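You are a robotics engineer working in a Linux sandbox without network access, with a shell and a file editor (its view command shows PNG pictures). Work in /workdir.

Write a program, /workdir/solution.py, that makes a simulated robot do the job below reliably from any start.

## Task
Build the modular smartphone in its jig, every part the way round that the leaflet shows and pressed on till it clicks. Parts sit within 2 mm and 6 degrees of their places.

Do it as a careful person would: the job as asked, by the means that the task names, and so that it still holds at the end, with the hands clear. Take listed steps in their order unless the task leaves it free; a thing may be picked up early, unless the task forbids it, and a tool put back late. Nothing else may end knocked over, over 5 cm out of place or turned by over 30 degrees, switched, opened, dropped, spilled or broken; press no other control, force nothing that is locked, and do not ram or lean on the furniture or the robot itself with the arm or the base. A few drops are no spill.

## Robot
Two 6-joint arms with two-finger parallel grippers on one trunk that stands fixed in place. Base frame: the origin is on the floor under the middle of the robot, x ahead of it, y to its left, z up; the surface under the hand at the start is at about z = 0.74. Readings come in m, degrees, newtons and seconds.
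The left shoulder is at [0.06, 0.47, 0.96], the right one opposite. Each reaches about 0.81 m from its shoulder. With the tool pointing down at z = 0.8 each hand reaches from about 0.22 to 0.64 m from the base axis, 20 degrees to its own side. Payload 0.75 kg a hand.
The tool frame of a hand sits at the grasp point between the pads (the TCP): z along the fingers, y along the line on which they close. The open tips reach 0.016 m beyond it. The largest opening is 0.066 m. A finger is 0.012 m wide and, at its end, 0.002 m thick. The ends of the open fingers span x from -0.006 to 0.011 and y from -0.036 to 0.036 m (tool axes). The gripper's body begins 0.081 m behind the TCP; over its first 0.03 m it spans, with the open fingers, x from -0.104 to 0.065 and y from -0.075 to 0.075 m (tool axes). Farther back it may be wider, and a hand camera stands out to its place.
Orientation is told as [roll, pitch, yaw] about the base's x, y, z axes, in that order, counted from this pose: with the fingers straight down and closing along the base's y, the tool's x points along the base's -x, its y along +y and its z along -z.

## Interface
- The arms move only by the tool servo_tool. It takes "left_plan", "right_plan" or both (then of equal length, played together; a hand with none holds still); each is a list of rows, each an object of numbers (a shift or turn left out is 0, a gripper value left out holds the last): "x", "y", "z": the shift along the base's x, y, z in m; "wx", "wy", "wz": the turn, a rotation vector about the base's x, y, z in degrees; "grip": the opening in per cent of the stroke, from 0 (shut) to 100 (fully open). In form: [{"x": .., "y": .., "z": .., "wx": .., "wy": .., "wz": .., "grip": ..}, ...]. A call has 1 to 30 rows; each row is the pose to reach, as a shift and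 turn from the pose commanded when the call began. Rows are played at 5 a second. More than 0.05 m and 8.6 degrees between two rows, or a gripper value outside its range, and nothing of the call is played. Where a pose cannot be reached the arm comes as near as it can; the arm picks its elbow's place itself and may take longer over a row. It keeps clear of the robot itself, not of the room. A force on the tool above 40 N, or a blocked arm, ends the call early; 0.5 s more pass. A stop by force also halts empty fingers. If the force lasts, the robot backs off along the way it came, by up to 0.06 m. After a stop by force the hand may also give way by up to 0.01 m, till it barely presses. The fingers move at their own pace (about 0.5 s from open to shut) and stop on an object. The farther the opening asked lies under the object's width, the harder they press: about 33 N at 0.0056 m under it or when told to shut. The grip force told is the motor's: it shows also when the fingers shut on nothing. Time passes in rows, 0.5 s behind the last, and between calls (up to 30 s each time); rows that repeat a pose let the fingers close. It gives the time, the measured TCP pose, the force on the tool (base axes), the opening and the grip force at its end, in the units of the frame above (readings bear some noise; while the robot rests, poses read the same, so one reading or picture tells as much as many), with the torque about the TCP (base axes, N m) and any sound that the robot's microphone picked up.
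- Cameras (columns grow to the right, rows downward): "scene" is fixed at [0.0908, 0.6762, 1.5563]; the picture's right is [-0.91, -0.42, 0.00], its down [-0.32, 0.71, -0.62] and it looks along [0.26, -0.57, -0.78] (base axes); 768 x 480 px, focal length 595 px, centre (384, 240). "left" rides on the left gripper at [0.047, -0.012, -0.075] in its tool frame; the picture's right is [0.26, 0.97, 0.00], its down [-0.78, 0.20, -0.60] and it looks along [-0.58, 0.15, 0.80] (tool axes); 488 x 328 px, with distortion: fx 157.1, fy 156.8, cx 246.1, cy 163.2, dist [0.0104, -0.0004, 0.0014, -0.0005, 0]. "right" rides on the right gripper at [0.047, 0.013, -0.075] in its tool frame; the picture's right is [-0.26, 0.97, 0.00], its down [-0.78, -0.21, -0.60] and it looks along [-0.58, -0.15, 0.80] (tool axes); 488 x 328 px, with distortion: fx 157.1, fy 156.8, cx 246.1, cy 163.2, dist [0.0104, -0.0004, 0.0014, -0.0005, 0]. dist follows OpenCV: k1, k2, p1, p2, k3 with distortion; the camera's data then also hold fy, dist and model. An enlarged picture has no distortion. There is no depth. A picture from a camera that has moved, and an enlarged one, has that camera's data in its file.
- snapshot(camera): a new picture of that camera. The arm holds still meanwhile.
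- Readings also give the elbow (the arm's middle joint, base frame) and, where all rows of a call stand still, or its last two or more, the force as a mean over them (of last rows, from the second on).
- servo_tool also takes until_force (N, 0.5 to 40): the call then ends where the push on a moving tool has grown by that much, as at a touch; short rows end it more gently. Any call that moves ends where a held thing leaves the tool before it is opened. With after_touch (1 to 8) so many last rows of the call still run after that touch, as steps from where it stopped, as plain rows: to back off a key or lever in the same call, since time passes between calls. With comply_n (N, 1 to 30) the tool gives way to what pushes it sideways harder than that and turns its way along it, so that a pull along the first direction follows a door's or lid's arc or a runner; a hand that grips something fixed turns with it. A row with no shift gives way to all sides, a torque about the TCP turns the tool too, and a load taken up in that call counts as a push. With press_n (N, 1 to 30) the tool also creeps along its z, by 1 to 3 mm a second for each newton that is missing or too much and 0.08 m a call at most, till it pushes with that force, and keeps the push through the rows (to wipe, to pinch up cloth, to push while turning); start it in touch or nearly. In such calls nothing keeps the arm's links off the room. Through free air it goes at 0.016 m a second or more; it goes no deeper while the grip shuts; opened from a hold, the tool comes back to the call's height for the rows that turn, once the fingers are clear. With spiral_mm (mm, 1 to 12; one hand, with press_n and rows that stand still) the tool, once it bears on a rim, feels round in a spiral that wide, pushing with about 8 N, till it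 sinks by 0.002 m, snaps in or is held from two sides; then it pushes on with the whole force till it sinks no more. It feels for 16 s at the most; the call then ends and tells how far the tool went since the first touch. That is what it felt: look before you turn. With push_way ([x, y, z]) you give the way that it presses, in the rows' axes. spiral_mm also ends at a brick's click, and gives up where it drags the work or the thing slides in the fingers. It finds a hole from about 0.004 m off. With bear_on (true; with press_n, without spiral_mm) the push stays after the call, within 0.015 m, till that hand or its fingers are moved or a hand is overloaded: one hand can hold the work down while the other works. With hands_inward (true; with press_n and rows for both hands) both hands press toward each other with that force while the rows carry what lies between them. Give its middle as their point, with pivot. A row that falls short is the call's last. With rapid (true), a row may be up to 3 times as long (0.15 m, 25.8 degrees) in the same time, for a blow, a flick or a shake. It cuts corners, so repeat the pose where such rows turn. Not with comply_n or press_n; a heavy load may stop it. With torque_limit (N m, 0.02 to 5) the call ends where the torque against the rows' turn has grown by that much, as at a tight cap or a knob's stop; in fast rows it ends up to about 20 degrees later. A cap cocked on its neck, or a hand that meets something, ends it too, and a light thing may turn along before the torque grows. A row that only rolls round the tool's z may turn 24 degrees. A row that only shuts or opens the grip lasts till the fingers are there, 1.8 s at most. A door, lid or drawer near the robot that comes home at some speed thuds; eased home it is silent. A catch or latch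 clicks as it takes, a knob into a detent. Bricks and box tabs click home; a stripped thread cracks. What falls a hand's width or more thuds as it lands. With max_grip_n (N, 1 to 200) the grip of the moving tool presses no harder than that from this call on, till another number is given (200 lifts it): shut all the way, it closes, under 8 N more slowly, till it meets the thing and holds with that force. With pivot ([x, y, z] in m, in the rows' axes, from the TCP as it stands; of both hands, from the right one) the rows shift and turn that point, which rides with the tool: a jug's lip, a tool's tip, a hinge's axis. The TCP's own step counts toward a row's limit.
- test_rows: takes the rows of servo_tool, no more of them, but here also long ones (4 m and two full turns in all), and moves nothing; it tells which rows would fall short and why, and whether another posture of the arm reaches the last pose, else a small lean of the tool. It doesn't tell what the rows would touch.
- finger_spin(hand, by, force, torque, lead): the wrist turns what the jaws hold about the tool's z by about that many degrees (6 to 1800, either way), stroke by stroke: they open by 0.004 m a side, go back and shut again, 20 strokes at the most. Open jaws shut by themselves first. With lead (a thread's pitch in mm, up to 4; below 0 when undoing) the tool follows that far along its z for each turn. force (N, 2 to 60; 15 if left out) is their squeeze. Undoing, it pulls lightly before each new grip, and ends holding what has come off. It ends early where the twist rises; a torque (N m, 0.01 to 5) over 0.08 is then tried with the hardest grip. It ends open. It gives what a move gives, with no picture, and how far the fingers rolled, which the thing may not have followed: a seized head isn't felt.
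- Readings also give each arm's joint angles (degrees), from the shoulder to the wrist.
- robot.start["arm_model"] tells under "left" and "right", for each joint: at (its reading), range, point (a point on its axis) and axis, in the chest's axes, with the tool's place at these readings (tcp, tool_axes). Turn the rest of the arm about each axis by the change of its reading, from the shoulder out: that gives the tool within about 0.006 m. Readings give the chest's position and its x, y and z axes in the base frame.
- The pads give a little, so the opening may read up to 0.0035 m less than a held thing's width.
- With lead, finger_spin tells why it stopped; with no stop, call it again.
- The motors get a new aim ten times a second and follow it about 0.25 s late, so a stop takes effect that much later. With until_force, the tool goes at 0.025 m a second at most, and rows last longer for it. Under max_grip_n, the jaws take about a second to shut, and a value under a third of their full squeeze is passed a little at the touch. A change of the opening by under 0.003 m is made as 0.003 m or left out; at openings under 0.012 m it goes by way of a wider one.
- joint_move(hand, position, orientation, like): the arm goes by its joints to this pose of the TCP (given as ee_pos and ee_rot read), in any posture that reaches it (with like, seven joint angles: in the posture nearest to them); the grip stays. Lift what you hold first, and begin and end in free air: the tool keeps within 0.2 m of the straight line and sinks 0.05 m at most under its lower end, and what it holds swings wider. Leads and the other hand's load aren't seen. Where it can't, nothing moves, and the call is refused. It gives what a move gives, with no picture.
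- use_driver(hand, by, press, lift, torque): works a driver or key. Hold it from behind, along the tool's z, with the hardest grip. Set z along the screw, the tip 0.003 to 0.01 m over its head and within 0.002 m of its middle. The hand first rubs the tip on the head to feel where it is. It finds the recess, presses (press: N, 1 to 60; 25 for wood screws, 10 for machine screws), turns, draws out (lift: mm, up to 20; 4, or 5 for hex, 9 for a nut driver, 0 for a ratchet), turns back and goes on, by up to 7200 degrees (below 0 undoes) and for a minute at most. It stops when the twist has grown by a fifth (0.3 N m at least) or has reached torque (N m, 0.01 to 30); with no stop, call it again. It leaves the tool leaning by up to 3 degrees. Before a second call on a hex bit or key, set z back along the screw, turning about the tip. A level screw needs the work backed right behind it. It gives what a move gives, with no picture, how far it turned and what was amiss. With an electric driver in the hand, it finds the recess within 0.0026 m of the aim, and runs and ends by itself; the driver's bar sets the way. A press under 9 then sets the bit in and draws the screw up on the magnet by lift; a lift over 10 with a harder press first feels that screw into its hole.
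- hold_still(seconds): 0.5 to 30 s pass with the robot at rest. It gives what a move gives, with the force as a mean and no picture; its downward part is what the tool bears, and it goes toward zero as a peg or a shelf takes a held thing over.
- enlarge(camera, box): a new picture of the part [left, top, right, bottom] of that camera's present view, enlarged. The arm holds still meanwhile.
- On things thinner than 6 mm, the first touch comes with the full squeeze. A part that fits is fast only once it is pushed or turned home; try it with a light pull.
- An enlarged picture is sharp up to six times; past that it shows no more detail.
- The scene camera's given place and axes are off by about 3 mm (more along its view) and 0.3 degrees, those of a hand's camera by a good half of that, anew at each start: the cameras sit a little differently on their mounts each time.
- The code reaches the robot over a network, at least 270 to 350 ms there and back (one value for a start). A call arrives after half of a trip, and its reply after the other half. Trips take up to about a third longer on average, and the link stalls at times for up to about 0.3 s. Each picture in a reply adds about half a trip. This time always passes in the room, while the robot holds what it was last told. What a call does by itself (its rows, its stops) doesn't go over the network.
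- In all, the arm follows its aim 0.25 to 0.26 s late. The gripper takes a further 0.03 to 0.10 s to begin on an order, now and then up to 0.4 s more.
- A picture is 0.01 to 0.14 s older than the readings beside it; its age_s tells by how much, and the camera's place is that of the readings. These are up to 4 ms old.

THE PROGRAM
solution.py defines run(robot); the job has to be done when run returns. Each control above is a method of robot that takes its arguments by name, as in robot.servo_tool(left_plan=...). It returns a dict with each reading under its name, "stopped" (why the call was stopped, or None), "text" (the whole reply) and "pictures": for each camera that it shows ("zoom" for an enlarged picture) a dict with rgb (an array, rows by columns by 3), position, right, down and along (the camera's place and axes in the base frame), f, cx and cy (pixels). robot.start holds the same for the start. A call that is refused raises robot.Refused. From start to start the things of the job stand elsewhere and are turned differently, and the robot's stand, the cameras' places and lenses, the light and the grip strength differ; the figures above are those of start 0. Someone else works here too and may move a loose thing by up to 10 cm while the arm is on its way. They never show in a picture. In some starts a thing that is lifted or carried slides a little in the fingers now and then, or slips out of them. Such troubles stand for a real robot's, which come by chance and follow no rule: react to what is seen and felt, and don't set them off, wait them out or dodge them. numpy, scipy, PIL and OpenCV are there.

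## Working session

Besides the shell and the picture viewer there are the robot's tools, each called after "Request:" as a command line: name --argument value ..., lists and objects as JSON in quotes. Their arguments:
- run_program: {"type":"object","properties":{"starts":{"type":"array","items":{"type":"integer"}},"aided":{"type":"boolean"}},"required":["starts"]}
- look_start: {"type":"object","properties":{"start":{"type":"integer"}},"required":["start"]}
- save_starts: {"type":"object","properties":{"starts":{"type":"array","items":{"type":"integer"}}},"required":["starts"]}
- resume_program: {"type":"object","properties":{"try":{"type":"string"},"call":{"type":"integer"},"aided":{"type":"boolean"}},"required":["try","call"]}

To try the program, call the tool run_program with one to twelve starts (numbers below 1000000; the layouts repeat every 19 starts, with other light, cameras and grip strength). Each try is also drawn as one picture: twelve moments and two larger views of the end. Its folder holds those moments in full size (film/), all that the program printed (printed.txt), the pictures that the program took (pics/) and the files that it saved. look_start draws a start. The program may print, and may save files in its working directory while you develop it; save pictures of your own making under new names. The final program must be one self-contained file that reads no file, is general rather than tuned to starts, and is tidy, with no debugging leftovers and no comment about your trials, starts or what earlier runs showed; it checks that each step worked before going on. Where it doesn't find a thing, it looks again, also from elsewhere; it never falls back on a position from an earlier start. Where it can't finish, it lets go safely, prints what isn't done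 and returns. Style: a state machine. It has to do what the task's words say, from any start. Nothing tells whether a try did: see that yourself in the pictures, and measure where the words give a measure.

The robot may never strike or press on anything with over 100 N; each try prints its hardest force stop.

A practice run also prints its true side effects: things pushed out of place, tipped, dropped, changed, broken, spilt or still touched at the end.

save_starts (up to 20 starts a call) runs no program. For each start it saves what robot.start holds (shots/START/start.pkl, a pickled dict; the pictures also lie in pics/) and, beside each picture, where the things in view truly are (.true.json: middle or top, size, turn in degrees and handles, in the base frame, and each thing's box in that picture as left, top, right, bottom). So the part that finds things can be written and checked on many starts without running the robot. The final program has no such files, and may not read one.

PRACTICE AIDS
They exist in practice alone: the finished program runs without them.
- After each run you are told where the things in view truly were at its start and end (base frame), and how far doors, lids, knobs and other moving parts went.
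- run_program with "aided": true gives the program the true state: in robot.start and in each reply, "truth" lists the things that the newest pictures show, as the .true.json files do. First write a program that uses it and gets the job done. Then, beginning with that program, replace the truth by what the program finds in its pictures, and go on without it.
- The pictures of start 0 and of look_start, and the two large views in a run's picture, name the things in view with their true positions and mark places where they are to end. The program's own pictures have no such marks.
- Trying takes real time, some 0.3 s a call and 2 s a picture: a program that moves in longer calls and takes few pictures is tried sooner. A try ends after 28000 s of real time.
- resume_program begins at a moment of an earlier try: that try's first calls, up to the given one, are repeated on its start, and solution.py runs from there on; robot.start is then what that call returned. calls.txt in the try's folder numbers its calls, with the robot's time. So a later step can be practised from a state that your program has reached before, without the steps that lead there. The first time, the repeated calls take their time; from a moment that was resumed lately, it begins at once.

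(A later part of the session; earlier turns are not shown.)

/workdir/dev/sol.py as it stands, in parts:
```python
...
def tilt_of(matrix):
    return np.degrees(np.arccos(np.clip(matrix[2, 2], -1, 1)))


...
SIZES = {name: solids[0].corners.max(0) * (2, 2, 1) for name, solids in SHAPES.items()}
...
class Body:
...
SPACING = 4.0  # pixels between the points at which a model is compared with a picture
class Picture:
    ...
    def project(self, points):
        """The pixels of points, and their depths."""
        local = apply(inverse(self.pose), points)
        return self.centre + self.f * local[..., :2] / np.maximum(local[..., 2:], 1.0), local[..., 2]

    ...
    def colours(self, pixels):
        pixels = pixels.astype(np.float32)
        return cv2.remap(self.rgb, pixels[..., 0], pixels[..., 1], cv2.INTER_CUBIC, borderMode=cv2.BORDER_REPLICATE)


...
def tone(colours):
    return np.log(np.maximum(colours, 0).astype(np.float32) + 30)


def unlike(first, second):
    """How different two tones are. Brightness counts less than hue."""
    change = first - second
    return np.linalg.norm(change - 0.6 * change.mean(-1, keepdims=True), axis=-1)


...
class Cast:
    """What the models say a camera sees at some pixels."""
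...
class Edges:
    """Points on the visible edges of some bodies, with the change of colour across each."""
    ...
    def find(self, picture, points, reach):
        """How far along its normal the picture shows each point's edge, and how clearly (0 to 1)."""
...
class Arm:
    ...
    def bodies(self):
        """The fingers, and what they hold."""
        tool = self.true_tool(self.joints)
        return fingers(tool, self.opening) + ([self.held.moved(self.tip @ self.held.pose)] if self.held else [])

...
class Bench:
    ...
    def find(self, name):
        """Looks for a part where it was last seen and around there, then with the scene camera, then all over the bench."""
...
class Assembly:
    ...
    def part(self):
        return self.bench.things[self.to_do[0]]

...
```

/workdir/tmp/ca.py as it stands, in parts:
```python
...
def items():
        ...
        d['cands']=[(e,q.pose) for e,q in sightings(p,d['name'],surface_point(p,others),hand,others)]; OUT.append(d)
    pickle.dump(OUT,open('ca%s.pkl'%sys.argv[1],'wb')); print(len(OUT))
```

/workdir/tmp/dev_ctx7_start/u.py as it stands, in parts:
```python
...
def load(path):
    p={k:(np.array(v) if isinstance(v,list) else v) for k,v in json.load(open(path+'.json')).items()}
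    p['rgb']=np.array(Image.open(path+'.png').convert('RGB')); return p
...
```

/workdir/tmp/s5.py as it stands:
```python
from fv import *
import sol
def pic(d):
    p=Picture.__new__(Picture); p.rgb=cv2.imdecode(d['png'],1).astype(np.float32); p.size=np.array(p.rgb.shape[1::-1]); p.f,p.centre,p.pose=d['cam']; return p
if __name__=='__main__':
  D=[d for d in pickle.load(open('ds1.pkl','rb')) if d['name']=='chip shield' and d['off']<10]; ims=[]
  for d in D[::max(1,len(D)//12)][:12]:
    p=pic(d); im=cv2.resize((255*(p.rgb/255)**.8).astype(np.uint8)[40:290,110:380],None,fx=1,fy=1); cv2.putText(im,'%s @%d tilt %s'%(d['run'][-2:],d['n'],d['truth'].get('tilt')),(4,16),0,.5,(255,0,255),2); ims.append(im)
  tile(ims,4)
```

```bash
cd /workdir/tmp; cat /tmp/bash_jobs.1000/53e8d593dac0/stdout /tmp/bash_jobs.1000/53e8d593dac0/stderr | tail -8; cat > cb.py <<'E'
# components of the evidence for the cached candidates
from s5 import *
def comps(picture,part,others):
    edges,(length,width,_)=Edges(picture,[part],others),SIZES[part.name]
    if len(edges.points)<15: return None
    scale=picture.f/picture.project(part.middle)[1]; step=SPACING/scale; R={}
    across=picture.project(edges.points)[0]+np.linspace(-scale,scale,5)[:,None,None]*edges.normals
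    known=np.ptp(Cast(picture,across.reshape(-1,2),others).colour.reshape(5,-1,3),axis=0).max(1)>15
    R['known']=known; R['detail']=edges.edge>=len(part.solids[0].edges); R['step']=step
    for tol in (.375,.55):
        offsets,clarity=edges.find(picture,edges.points,max(2,tol*scale)); R[tol]=np.minimum(3*clarity,1)*(np.abs(offsets)<max(1.5,tol*scale))
    grid=np.dstack(np.meshgrid(*[np.arange(2.0,size,SPACING) for size in picture.size])); pixels=grid.reshape(-1,2)
    view=tone(picture.colours(grid)); drawn,bare=Cast(picture,pixels,[part]+others),Cast(picture,pixels,others)
    dt=tone(drawn.colour).reshape(view.shape); view-=np.median(view-dt,axis=(0,1)); inside=(drawn.body==0)
    R.update(view=view.reshape(-1,3)[inside],drawn=tone(drawn.colour)[inside],bare=tone(bare.colour)[inside],shiny=drawn.shiny[inside])
    grad=lambda im,k: np.linalg.norm(cv2.morphologyEx(im,cv2.MORPH_GRADIENT,np.ones((k,k))),axis=2)
    R['grad']=grad(view,3).ravel()[inside]; R['plain']=(grad(np.dstack([dt,inside.reshape(view.shape[:2]).astype(np.float32)]),5)<.03).ravel()[inside]
    return R
if __name__=='__main__':
    D=pickle.load(open('ca%s.pkl'%sys.argv[1],'rb'))
    for d in D:
        p=pic(d); o=bodies(d['others']); c=1e3*np.array(d['truth']['centre']); out=[]
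        for e,T in sorted(d['cands'],key=lambda x:-x[0])[:12]:
            q=Body(d['name'],T); R=comps(p,q,o)
            if R: out.append(dict(R,e=e,T=T,dist=np.linalg.norm((q.middle-c)[:2]),tilt=tilt_of(T)))
        d['cands']=out
    pickle.dump(D,open('cb%s.pkl'%sys.argv[1],'wb'))
E
export OMP_NUM_THREADS=1 OPENBLAS_NUM_THREADS=1; python cb.py 0 > o0.txt 2>&1 & sleep 4; time python cb.py 1; wait; cat o0.txt
```

```text
80:    "chip shield": [Solid(ring(0, 0, 18, 22, 0), ring(0, 0, 17.4, 21.4, <shih=3.66>), STEEL, shiny=True),
137
138

real	11m44.518s
user	11m8.619s
sys	0m22.948s
real	1m1.707s
user	1m44.614s
sys	0m21.198s
```

```bash
cd /workdir/tmp; cat > cc.py <<'E'
from s5 import *
D=pickle.load(open('cb0.pkl','rb'))+pickle.load(open('cb1.pkl','rb'))
def right(d,c): return c['dist']<8 and abs(c['tilt']-(d['truth'].get('tilt') or 0))<25
def parts(d,c,tol=.55):
    L,W,_=SIZES[d['name']]; v=c[tol]-.5; v=v*~(c['known']&(v>0)); det=c['detail']
    body=v[~det].sum()*c['step']/(L+W); dl=det.sum()*c['step']; dm=v[det].mean() if det.any() else 0
    ch=c['view']-c['drawn']; hue=np.linalg.norm(ch-ch.mean(-1,keepdims=True),axis=-1)
    un=np.where(c['shiny'],np.linalg.norm(ch-.85*ch.mean(-1,keepdims=True),axis=-1),unlike(c['view'],c['drawn']))
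    ub=unlike(c['view'],c['bare']); area=c['step']**2/(L*W)
    g=np.clip(4*(ub-un),-1,1)
    clut=np.sum(np.clip(c['grad']/.15-.7,0,1)*c['plain'])*area
    return dict(body=body,dl=dl,dm=dm,dsum=dm*dl/(L+W),col=np.sum(g*~c['shiny'])*area,cols=np.sum(g*c['shiny'])*area,clut=clut,un=np.median(un) if len(un) else 0,ub=np.median(ub) if len(ub) else 0,ar=len(un)*area,old=c['e'])
def report(f,verbose=True,tol=.55):
    T,Fa=[],[]
    for d in D:
        if not d['cands']: continue
        for c in d['cands']: c['p']=parts(d,c,tol); c['s']=f(c['p'])
        r=[c for c in d['cands'] if right(d,c)]; w=[c for c in d['cands'] if c['dist']<8 and not right(d,c)]; fa=[c for c in d['cands'] if c['dist']>=8]
        best=lambda l: max(l,key=lambda c:c['s']) if l else None
        if r: T.append((d,best(r),best(w)))
        if fa: Fa.append((d,best(fa)))
    ts=np.array([c['s'] for d,c,w in T]); mg=np.array([c['s']-w['s'] for d,c,w in T if w]); fs=np.array([c['s'] for d,c in Fa])
    print('true',len(ts),np.percentile(ts,[0,5,10,25,50]),'face margin',np.percentile(mg,[0,5,10,25]),'false',len(fs),np.percentile(fs,[90,95,98,99,100]))
    show=lambda d,c:'%s@%s %s t%s/%.0f s %.2f '%(d['run'][-2:],d['n'],d['name'][:6],d['truth'].get('tilt'),c['tilt'],c['s'])+' '.join('%s %.2f'%kv for kv in c['p'].items() if kv[0] not in('old','dsum'))
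    if verbose:
        for d,c,w in sorted(T,key=lambda x:x[1]['s'])[:verbose]: print(' T',show(d,c))
        for d,c,w in sorted([x for x in T if x[2]],key=lambda x:x[1]['s']-x[2]['s'])[:verbose//2]: print(' M',show(d,c),'\n  ',show(d,w))
        for d,c in sorted(Fa,key=lambda x:-x[1]['s'])[:verbose]: print(' F',show(d,c),'d %.0f'%c['dist'])
    return T,Fa
if __name__=='__main__':
    report(lambda p:p['old'],0)
    for tol in (.375,.55): report(lambda p:p['body']+2*p['dm']*min(p['dl']/20,1)*.8+.5*p['col']+.5*p['cols']-2*p['clut'],8*(tol>.5),tol)
E
python cc.py
```

```text
true 112 [-0.74 -0.09  0.24  0.89  1.58] face margin [-0.39  0.2   0.29  0.36] false 224 [0.75 0.91 1.27 1.56 2.68]
true 112 [-0.93  0.14  0.53  1.15  1.55] face margin [-0.3   0.59  0.65  0.75] false 224 [0.63 0.85 1.46 1.63 2.01]
true 112 [-0.92  0.4   0.64  1.32  1.67] face margin [-0.62  0.43  0.55  0.68] false 224 [0.99 1.18 1.46 1.65 2.01]
 T t4@218 silver t90/90 s -0.92 body -0.59 dl 19.03 dm -0.18 col -0.03 cols 0.02 clut 0.03 un 0.16 ub 0.17 ar 0.57
 T 61@0 logic  t170/172 s -0.37 body -0.22 dl 0.00 dm 0.00 col 0.17 cols 0.00 clut 0.12 un 0.21 ub 0.36 ar 0.97
 T t4@684 chip s t180/178 s 0.13 body -0.01 dl 0.00 dm 0.00 col 0.00 cols 0.98 clut 0.17 un 0.08 ub 0.61 ar 1.05
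 T t4@1146 chip s t180/180 s 0.13 body -0.05 dl 0.00 dm 0.00 col 0.00 cols 1.02 clut 0.16 un 0.08 ub 0.63 ar 1.06
 T t4@1239 chip s t180/180 s 0.13 body -0.14 dl 0.00 dm 0.00 col 0.00 cols 1.03 clut 0.12 un 0.08 ub 0.62 ar 1.08
 T t4@767 chip s t180/180 s 0.19 body 0.01 dl 0.00 dm 0.00 col 0.00 cols 0.95 clut 0.15 un 0.07 ub 0.61 ar 0.97
 T 13@0 speake t34/24 s 0.58 body 0.14 dl 102.13 dm 0.36 col 0.32 cols 0.00 clut 0.15 un 0.14 ub 0.41 ar 1.02
 T t4@906 chip s t180/180 s 0.58 body 0.25 dl 0.00 dm 0.00 col 0.00 cols 1.02 clut 0.09 un 0.11 ub 0.58 ar 1.08
 M 17@3 earpie t0/0 s 1.14 body 0.46 dl 98.18 dm 0.38 col 0.16 cols 0.00 clut 0.00 un 0.13 ub 0.22 ar 1.21 
   17@3 earpie t0/91 s 1.76 body 1.14 dl 66.72 dm 0.50 col -0.12 cols 0.00 clut 0.06 un 0.36 ub 0.17 ar 0.47
 M t4@218 silver t90/90 s -0.92 body -0.59 dl 19.03 dm -0.18 col -0.03 cols 0.02 clut 0.03 un 0.16 ub 0.17 ar 0.57 
   t4@218 silver t90/180 s -0.98 body -0.48 dl 0.00 dm 0.00 col 0.00 cols -0.09 clut 0.23 un 0.16 ub 0.08 ar 1.09
 M 23@0 earpie t180/180 s 1.72 body 1.18 dl 0.00 dm 0.00 col 1.09 cols 0.00 clut 0.00 un 0.08 ub 0.38 ar 1.14 
   23@0 earpie t180/90 s 1.40 body 0.54 dl 65.44 dm 0.34 col 0.63 cols 0.00 clut 0.00 un 0.09 ub 0.37 ar 0.78
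 M 61@0 logic  t170/172 s -0.37 body -0.22 dl 0.00 dm 0.00 col 0.17 cols 0.00 clut 0.12 un 0.21 ub 0.36 ar 0.97 
   61@0 logic  t170/90 s -0.72 body -0.95 dl 76.02 dm 0.10 col 0.13 cols 0.04 clut 0.00 un 0.21 ub 0.43 ar 0.30
 F 59@0 speake t34/36 s 2.01 body 1.25 dl 103.76 dm 0.46 col 0.76 cols 0.00 clut 0.18 un 0.05 ub 0.59 ar 1.12 d 9
 F 59@1 speake t34/36 s 1.98 body 1.30 dl 100.88 dm 0.46 col 0.72 cols 0.00 clut 0.21 un 0.06 ub 0.62 ar 1.12 d 9
 F 61@0 logic  t170/170 s 1.69 body 0.66 dl 25.31 dm 0.40 col 0.76 cols 0.01 clut 0.00 un 0.18 ub 0.41 ar 0.98 d 9
 F 12@832 chip s t9/69 s 1.54 body 0.83 dl 27.11 dm 0.50 col -0.00 cols -0.00 clut 0.04 un 0.21 ub 0.28 ar 0.27 d 114
 F 65@0 flex s t13/13 s 1.47 body 0.44 dl 160.07 dm 0.35 col 0.80 cols 0.13 clut 0.00 un 0.18 ub 0.65 ar 1.10 d 10
 F 65@1 flex s t13/13 s 1.46 body 0.44 dl 156.43 dm 0.35 col 0.77 cols 0.14 clut 0.00 un 0.21 ub 0.58 ar 1.23 d 10
 F 12@1793 lens b t90/90 s 1.36 body 0.49 dl 21.79 dm 0.50 col 0.14 cols 0.00 clut 0.00 un 0.07 ub 0.76 ar 0.16 d 13
 F t4@930 chip s t180/90 s 1.33 body 1.02 dl 27.52 dm 0.32 col -0.01 cols 0.00 clut 0.10 un 0.18 ub 0.09 ar 0.57 d 43
```

```bash
cd /workdir/tmp; cat > cd.py <<'E'
from s5 import *
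from scipy.optimize import minimize
D=[d for d in pickle.load(open('cb0.pkl','rb'))+pickle.load(open('cb1.pkl','rb')) if d['cands']]
def feats(d,c,tol):
    L,W,_=SIZES[d['name']]; v=c[tol]-.5; vk=v*~(c['known']&(v>0)); det=c['detail']
    dl=det.sum()*c['step']; ch=c['view']-c['drawn']
    un=np.linalg.norm(ch-np.where(c['shiny'],.85,.6)[:,None]*ch.mean(-1,keepdims=True),axis=-1); ub=unlike(c['view'],c['bare']); n=max(len(un),1)
    return dict(body=vk[~det].sum()*c['step']/(L+W),bodym=v[~det].mean() if (~det).any() else 0,bodyk=vk[~det].mean() if (~det).any() else 0,det=(vk[det].mean() if det.any() else 0)*min(dl/20,1),
        miss=np.minimum(vk[det],0).mean()*min(dl/20,1) if det.any() else 0,all=vk.sum()*c['step']/(L+W),
        gain=np.clip(4*(ub-un),-1,1).sum()/n,gainA=np.clip(4*(ub-un),-1,1).sum()*c['step']**2/(L*W),un=np.minimum(un,.4).sum()/n,clut=np.sum(np.clip(c['grad']/.15-.7,0,1)*c['plain'])/n,
        lean=min(tilt_of(Body(d['name'],c['T']).footing),45)/45,one=1)
def right(d,c): return c['dist']<14 and abs(c['tilt']-(d['truth'].get('tilt') or 0))<25
def fit(keys,tol=.55,w=None,show=0):
    X=[np.array([[f[k] for k in keys] for f in d[tol]]) for d in D]; Y=[np.array([right(d,c) for c in d['cands']]) for d in D]
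    def loss(w):
        l=0
        for x,y in zip(X,Y):
            s=np.r_[x@w,0]; l+=np.logaddexp.reduce(s)-np.logaddexp.reduce(s[np.r_[y,not y.any()]])
        return l+.02*w@w
    r=minimize(loss,np.zeros(len(keys))); w=r.x if w is None else np.array(w,float)
    T=np.array([(x@w)[y].max() for x,y in zip(X,Y) if y.any()]); F=np.array([(x@w).max() for x,y in zip(X,Y) if not y.any()]); M=np.array([(x@w)[y].max()-(x@w)[~y].max() for x,y in zip(X,Y) if y.any() and not y.all()])
    print(tol,'loss %.1f'%r.fun,dict(zip(keys,w.round(1).tolist())),'true',np.percentile(T,[0,3,10,25,50]).round(1),'false',np.percentile(F,[90,97,100]).round(1),'margin',np.percentile(M,[0,3,10]).round(1))
    if show:
        rows=[]
        for d,x,y in zip(D,X,Y):
            s=x@w; 
            if y.any(): i=np.flatnonzero(y)[s[y].argmax()]; rows.append(('T',s[i],d,i))
            if not y.all(): i=np.flatnonzero(~y)[s[~y].argmax()]; rows.append(('F' if not y.any() else 'M',-s[i] if not y.any() else s[y].max()-s[i],d,i))
        for kind in 'TFM':
            for k,s,d,i in sorted([r for r in rows if r[0]==kind],key=lambda r:r[1])[:show]:
                c=d['cands'][i]; print(k,'%s@%s %s t%s/%.0f d %.0f s %.2f'%(d['run'][-2:],d['n'],d['name'][:6],d['truth'].get('tilt'),c['tilt'],c['dist'],s),' '.join('%s %.2f'%(k,d[tol][i][k]) for k in keys[:-1]))
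for d in D:
    for tol in (.375,.55): d[tol]=[feats(d,c,tol) for c in d['cands']]
if __name__=='__main__':
  for tol in (.375,.55):
    for keys in (['all','gainA','one'],['all','gain','one'],['body','det','gain','one'],['body','det','gainA','one'],['bodym','det','gainA','one'],['body','miss','gainA','one'],['body','det','gainA','clut','one'],['body','det','gainA','un','one'],['all','gainA','un','clut','one'],['body','bodym','det','miss','gain','gainA','un','clut','lean','one']): fit(keys,tol)
E
python cd.py | sed "s/'//g"
```

```text
0.375 loss 56.4 {all: 4.0, gainA: 6.7, one: -5.7} true [-9.6 -2.3  0.3  2.1  4.7] false [-2.8 -1.9  2.7] margin [-3.2  0.1  1.1]
0.375 loss 56.6 {all: 3.8, gain: 6.8, one: -6.1} true [-9.8 -2.1  0.2  2.   4. ] false [-2.9 -1.8  2. ] margin [-3.6  0.6  1.1]
0.375 loss 54.9 {body: 2.3, det: 8.3, gain: 6.6, one: -5.6} true [-9.5 -2.   0.4  1.3  3.6] false [-3.  -1.1  1.5] margin [-4.3  0.6  1.3]
0.375 loss 51.5 {body: 1.7, det: 8.9, gainA: 6.5, one: -5.1} true [-8.8 -2.2  0.1  1.5  3.7] false [-3.2 -2.2  2.7] margin [-3.8 -0.2  2.5]
0.375 loss 52.0 {bodym: 4.3, det: 9.0, gainA: 6.4, one: -5.4} true [-8.7 -2.3 -0.   2.4  3.6] false [-3.3 -2.4  2.2] margin [-3.4  0.1  2.2]
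0.375 loss 79.4 {body: 2.6, miss: 3.6, gainA: 7.3, one: -4.7} true [-8.1 -2.9 -0.5  2.2  3.3] false [-2.8 -2.   4.2] margin [-3.3 -1.1 -0.2]
0.375 loss 47.0 {body: 1.9, det: 7.5, gainA: 6.0, clut: -7.1, one: -4.1} true [-8.6 -1.8  0.6  1.8  3.8] false [-3.1 -2.3  3.1] margin [-4.5  0.5  2.5]
0.375 loss 47.9 {body: 1.7, det: 9.5, gainA: 6.2, un: -8.6, one: -3.6} true [-10.   -1.8   0.2   1.9   3.9] false [-3.1 -2.2  1.1] margin [-4.5 -0.1  2.6]
0.375 loss 47.7 {all: 3.6, gainA: 5.7, un: -7.5, clut: -8.6, one: -3.1} true [-10.1  -2.    0.4   2.5   4.5] false [-3.1 -2.   1.7] margin [-4.7  0.9  1.3]
0.375 loss 42.9 {body: 1.4, bodym: 1.9, det: 8.2, miss: -1.1, gain: 1.4, gainA: 4.3, un: -8.2, clut: -6.9, lean: 1.1, one: -3.2} true [-9.9 -1.5  0.5  2.2  3.8] false [-3.2 -2.1  0.9] margin [-5.1  0.7  2.2]
0.55 loss 59.8 {all: 3.2, gainA: 6.9, one: -6.1} true [-9.3 -2.4  0.6  1.7  4.1] false [-2.8 -2.3  3.8] margin [-4.1 -0.2  1. ]
0.55 loss 59.2 {all: 3.4, gain: 7.1, one: -6.7} true [-10.   -1.5   0.7   1.7   3.4] false [-3.  -2.2  2.4] margin [-4.7  0.1  1. ]
0.55 loss 57.8 {body: 2.3, det: 7.5, gain: 7.2, one: -6.3} true [-10.1  -1.7   0.6   1.5   3.2] false [-2.5 -1.3  2.2] margin [-5.3  0.   1.7]
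0.55 loss 53.9 {body: 1.5, det: 8.1, gainA: 7.2, one: -5.7} true [-9.1 -1.9 -0.1  1.8  3.6] false [-2.7 -1.8  3.5] margin [-4.6  0.   2.3]
0.55 loss 53.6 {bodym: 4.4, det: 8.1, gainA: 6.9, one: -6.0} true [-9.1 -2.1 -0.1  2.4  3.4] false [-2.9 -2.2  2.9] margin [-4.3 -0.2  2. ]
0.55 loss 80.7 {body: 2.2, miss: 4.1, gainA: 7.6, one: -4.9} true [-8.1 -2.9 -0.8  2.2  3.3] false [-2.8 -2.2  5.2] margin [-2.9 -1.3 -0. ]
0.55 loss 49.2 {body: 1.6, det: 6.9, gainA: 6.5, clut: -7.2, one: -4.6} true [-8.9 -1.3  0.4  1.8  3.5] false [-2.7 -2.1  3.9] margin [-5.3  0.8  2.2]
0.55 loss 50.5 {body: 1.5, det: 8.5, gainA: 6.8, un: -8.5, one: -4.2} true [-10.2  -2.   -0.1   1.9   3.4] false [-2.6 -1.6  1.8] margin [-5.2  0.6  2.3]
0.55 loss 50.2 {all: 3.0, gainA: 5.7, un: -8.0, clut: -8.8, one: -3.3} true [-10.   -1.8   0.4   2.    3.7] false [-3.  -2.   2.5] margin [-5.5  0.8  1. ]
0.55 loss 44.9 {body: 0.9, bodym: 3.1, det: 6.9, miss: 0.4, gain: 1.4, gainA: 4.5, un: -7.9, clut: -7.5, lean: 1.5, one: -3.7} true [-10.2  -1.3   0.4   2.2   3.5] false [-3.  -1.8  1.4] margin [-5.7  1.1  2.1]
```

```bash
cd /workdir/tmp; cat > ce.py <<'E'
from cd import *
fit(['bodym','det','gainA','un','one'],.375)
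fit(['bodym','det','gainA','un','one'],.375,[1,2,1.4,-2,0],5)
E
python ce.py | sed "s/'//g"
```

```text
0.375 loss 48.6 {bodym: 4.3, det: 9.5, gainA: 6.2, un: -8.2, one: -4.0} true [-9.9 -2.1 -0.1  2.2  3.8] false [-3.2 -2.6  0.8] margin [-4.1  0.2  2.2]
0.375 loss 48.6 {bodym: 1.0, det: 2.0, gainA: 1.4, un: -2.0, one: 0.0} true [-1.4  0.4  0.8  1.3  1.7] false [0.1 0.3 1. ] margin [-0.9 -0.   0.5]
T s9@0 socket t172/176 d 12 s -1.36 bodym -0.17 det -0.18 gainA -0.15 un 0.31
T t4@218 silver t90/90 d 3 s -0.79 bodym -0.20 det -0.14 gainA -0.02 un 0.15
T 12@333 silver t90/90 d 5 s 0.05 bodym 0.24 det -0.12 gainA 0.20 un 0.11
T 12@322 silver t90/90 d 4 s 0.30 bodym 0.22 det -0.04 gainA 0.25 un 0.10
T 13@0 speake t34/24 d 1 s 0.47 bodym -0.01 det 0.21 gainA 0.32 un 0.19
F 55@1 earpie t0/180 d 51 s -1.02 bodym 0.05 det 0.00 gainA 1.16 un 0.32
F 55@0 earpie t0/180 d 50 s -0.88 bodym -0.06 det 0.00 gainA 1.18 un 0.36
F 12@832 chip s t9/69 d 114 s -0.83 bodym 0.37 det 0.50 gainA -0.00 un 0.27
F 15@1 chip s t25/90 d 133 s -0.39 bodym -0.29 det 0.00 gainA 0.60 un 0.08
F t4@722 chip s t180/89 d 42 s -0.27 bodym 0.19 det 0.23 gainA -0.04 un 0.16
M s9@0 socket t172/90 d 8 s -0.90 bodym -0.14 det 0.02 gainA 0.08 un 0.23
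M 12@1754 lens b t90/90 d 18 s -0.30 bodym 0.25 det 0.50 gainA 0.12 un 0.18
M t4@218 silver t90/180 d 6 s -0.20 bodym -0.22 det 0.00 gainA -0.09 un 0.13
M 12@606 earpie t90/180 d 5 s -0.04 bodym 0.10 det 0.00 gainA 0.68 un 0.11
M 12@1745 lens b t90/91 d 15 s 0.25 bodym 0.32 det 0.25 gainA 0.12 un 0.16
```

```bash
cd /workdir; ls; ls dev; wc -l dev/*.py dev/*.tpl; cat solution.py
```

```text
dev
pics
runs
shots
solution.py
start0
tmp
__pycache__
build.py
calib.py
dbg.py
mk.sh
p0_head.py
p1_models.tpl
p2_vision.py
p3_arm.py
p4_plan.py
p5_task.py
sol.py
u.py
v.py
x.py
    17 dev/build.py
    47 dev/calib.py
    88 dev/dbg.py
    81 dev/p0_head.py
   340 dev/p2_vision.py
   296 dev/p3_arm.py
   221 dev/p4_plan.py
   499 dev/p5_task.py
  1671 dev/sol.py
    27 dev/u.py
    26 dev/v.py
    50 dev/x.py
   234 dev/p1_models.tpl
  3597 total
import sys,os; sys.path.insert(0,'/workdir/tmp')
if os.getcwd().endswith('start3'): from sym import run
else: from flip import run
```

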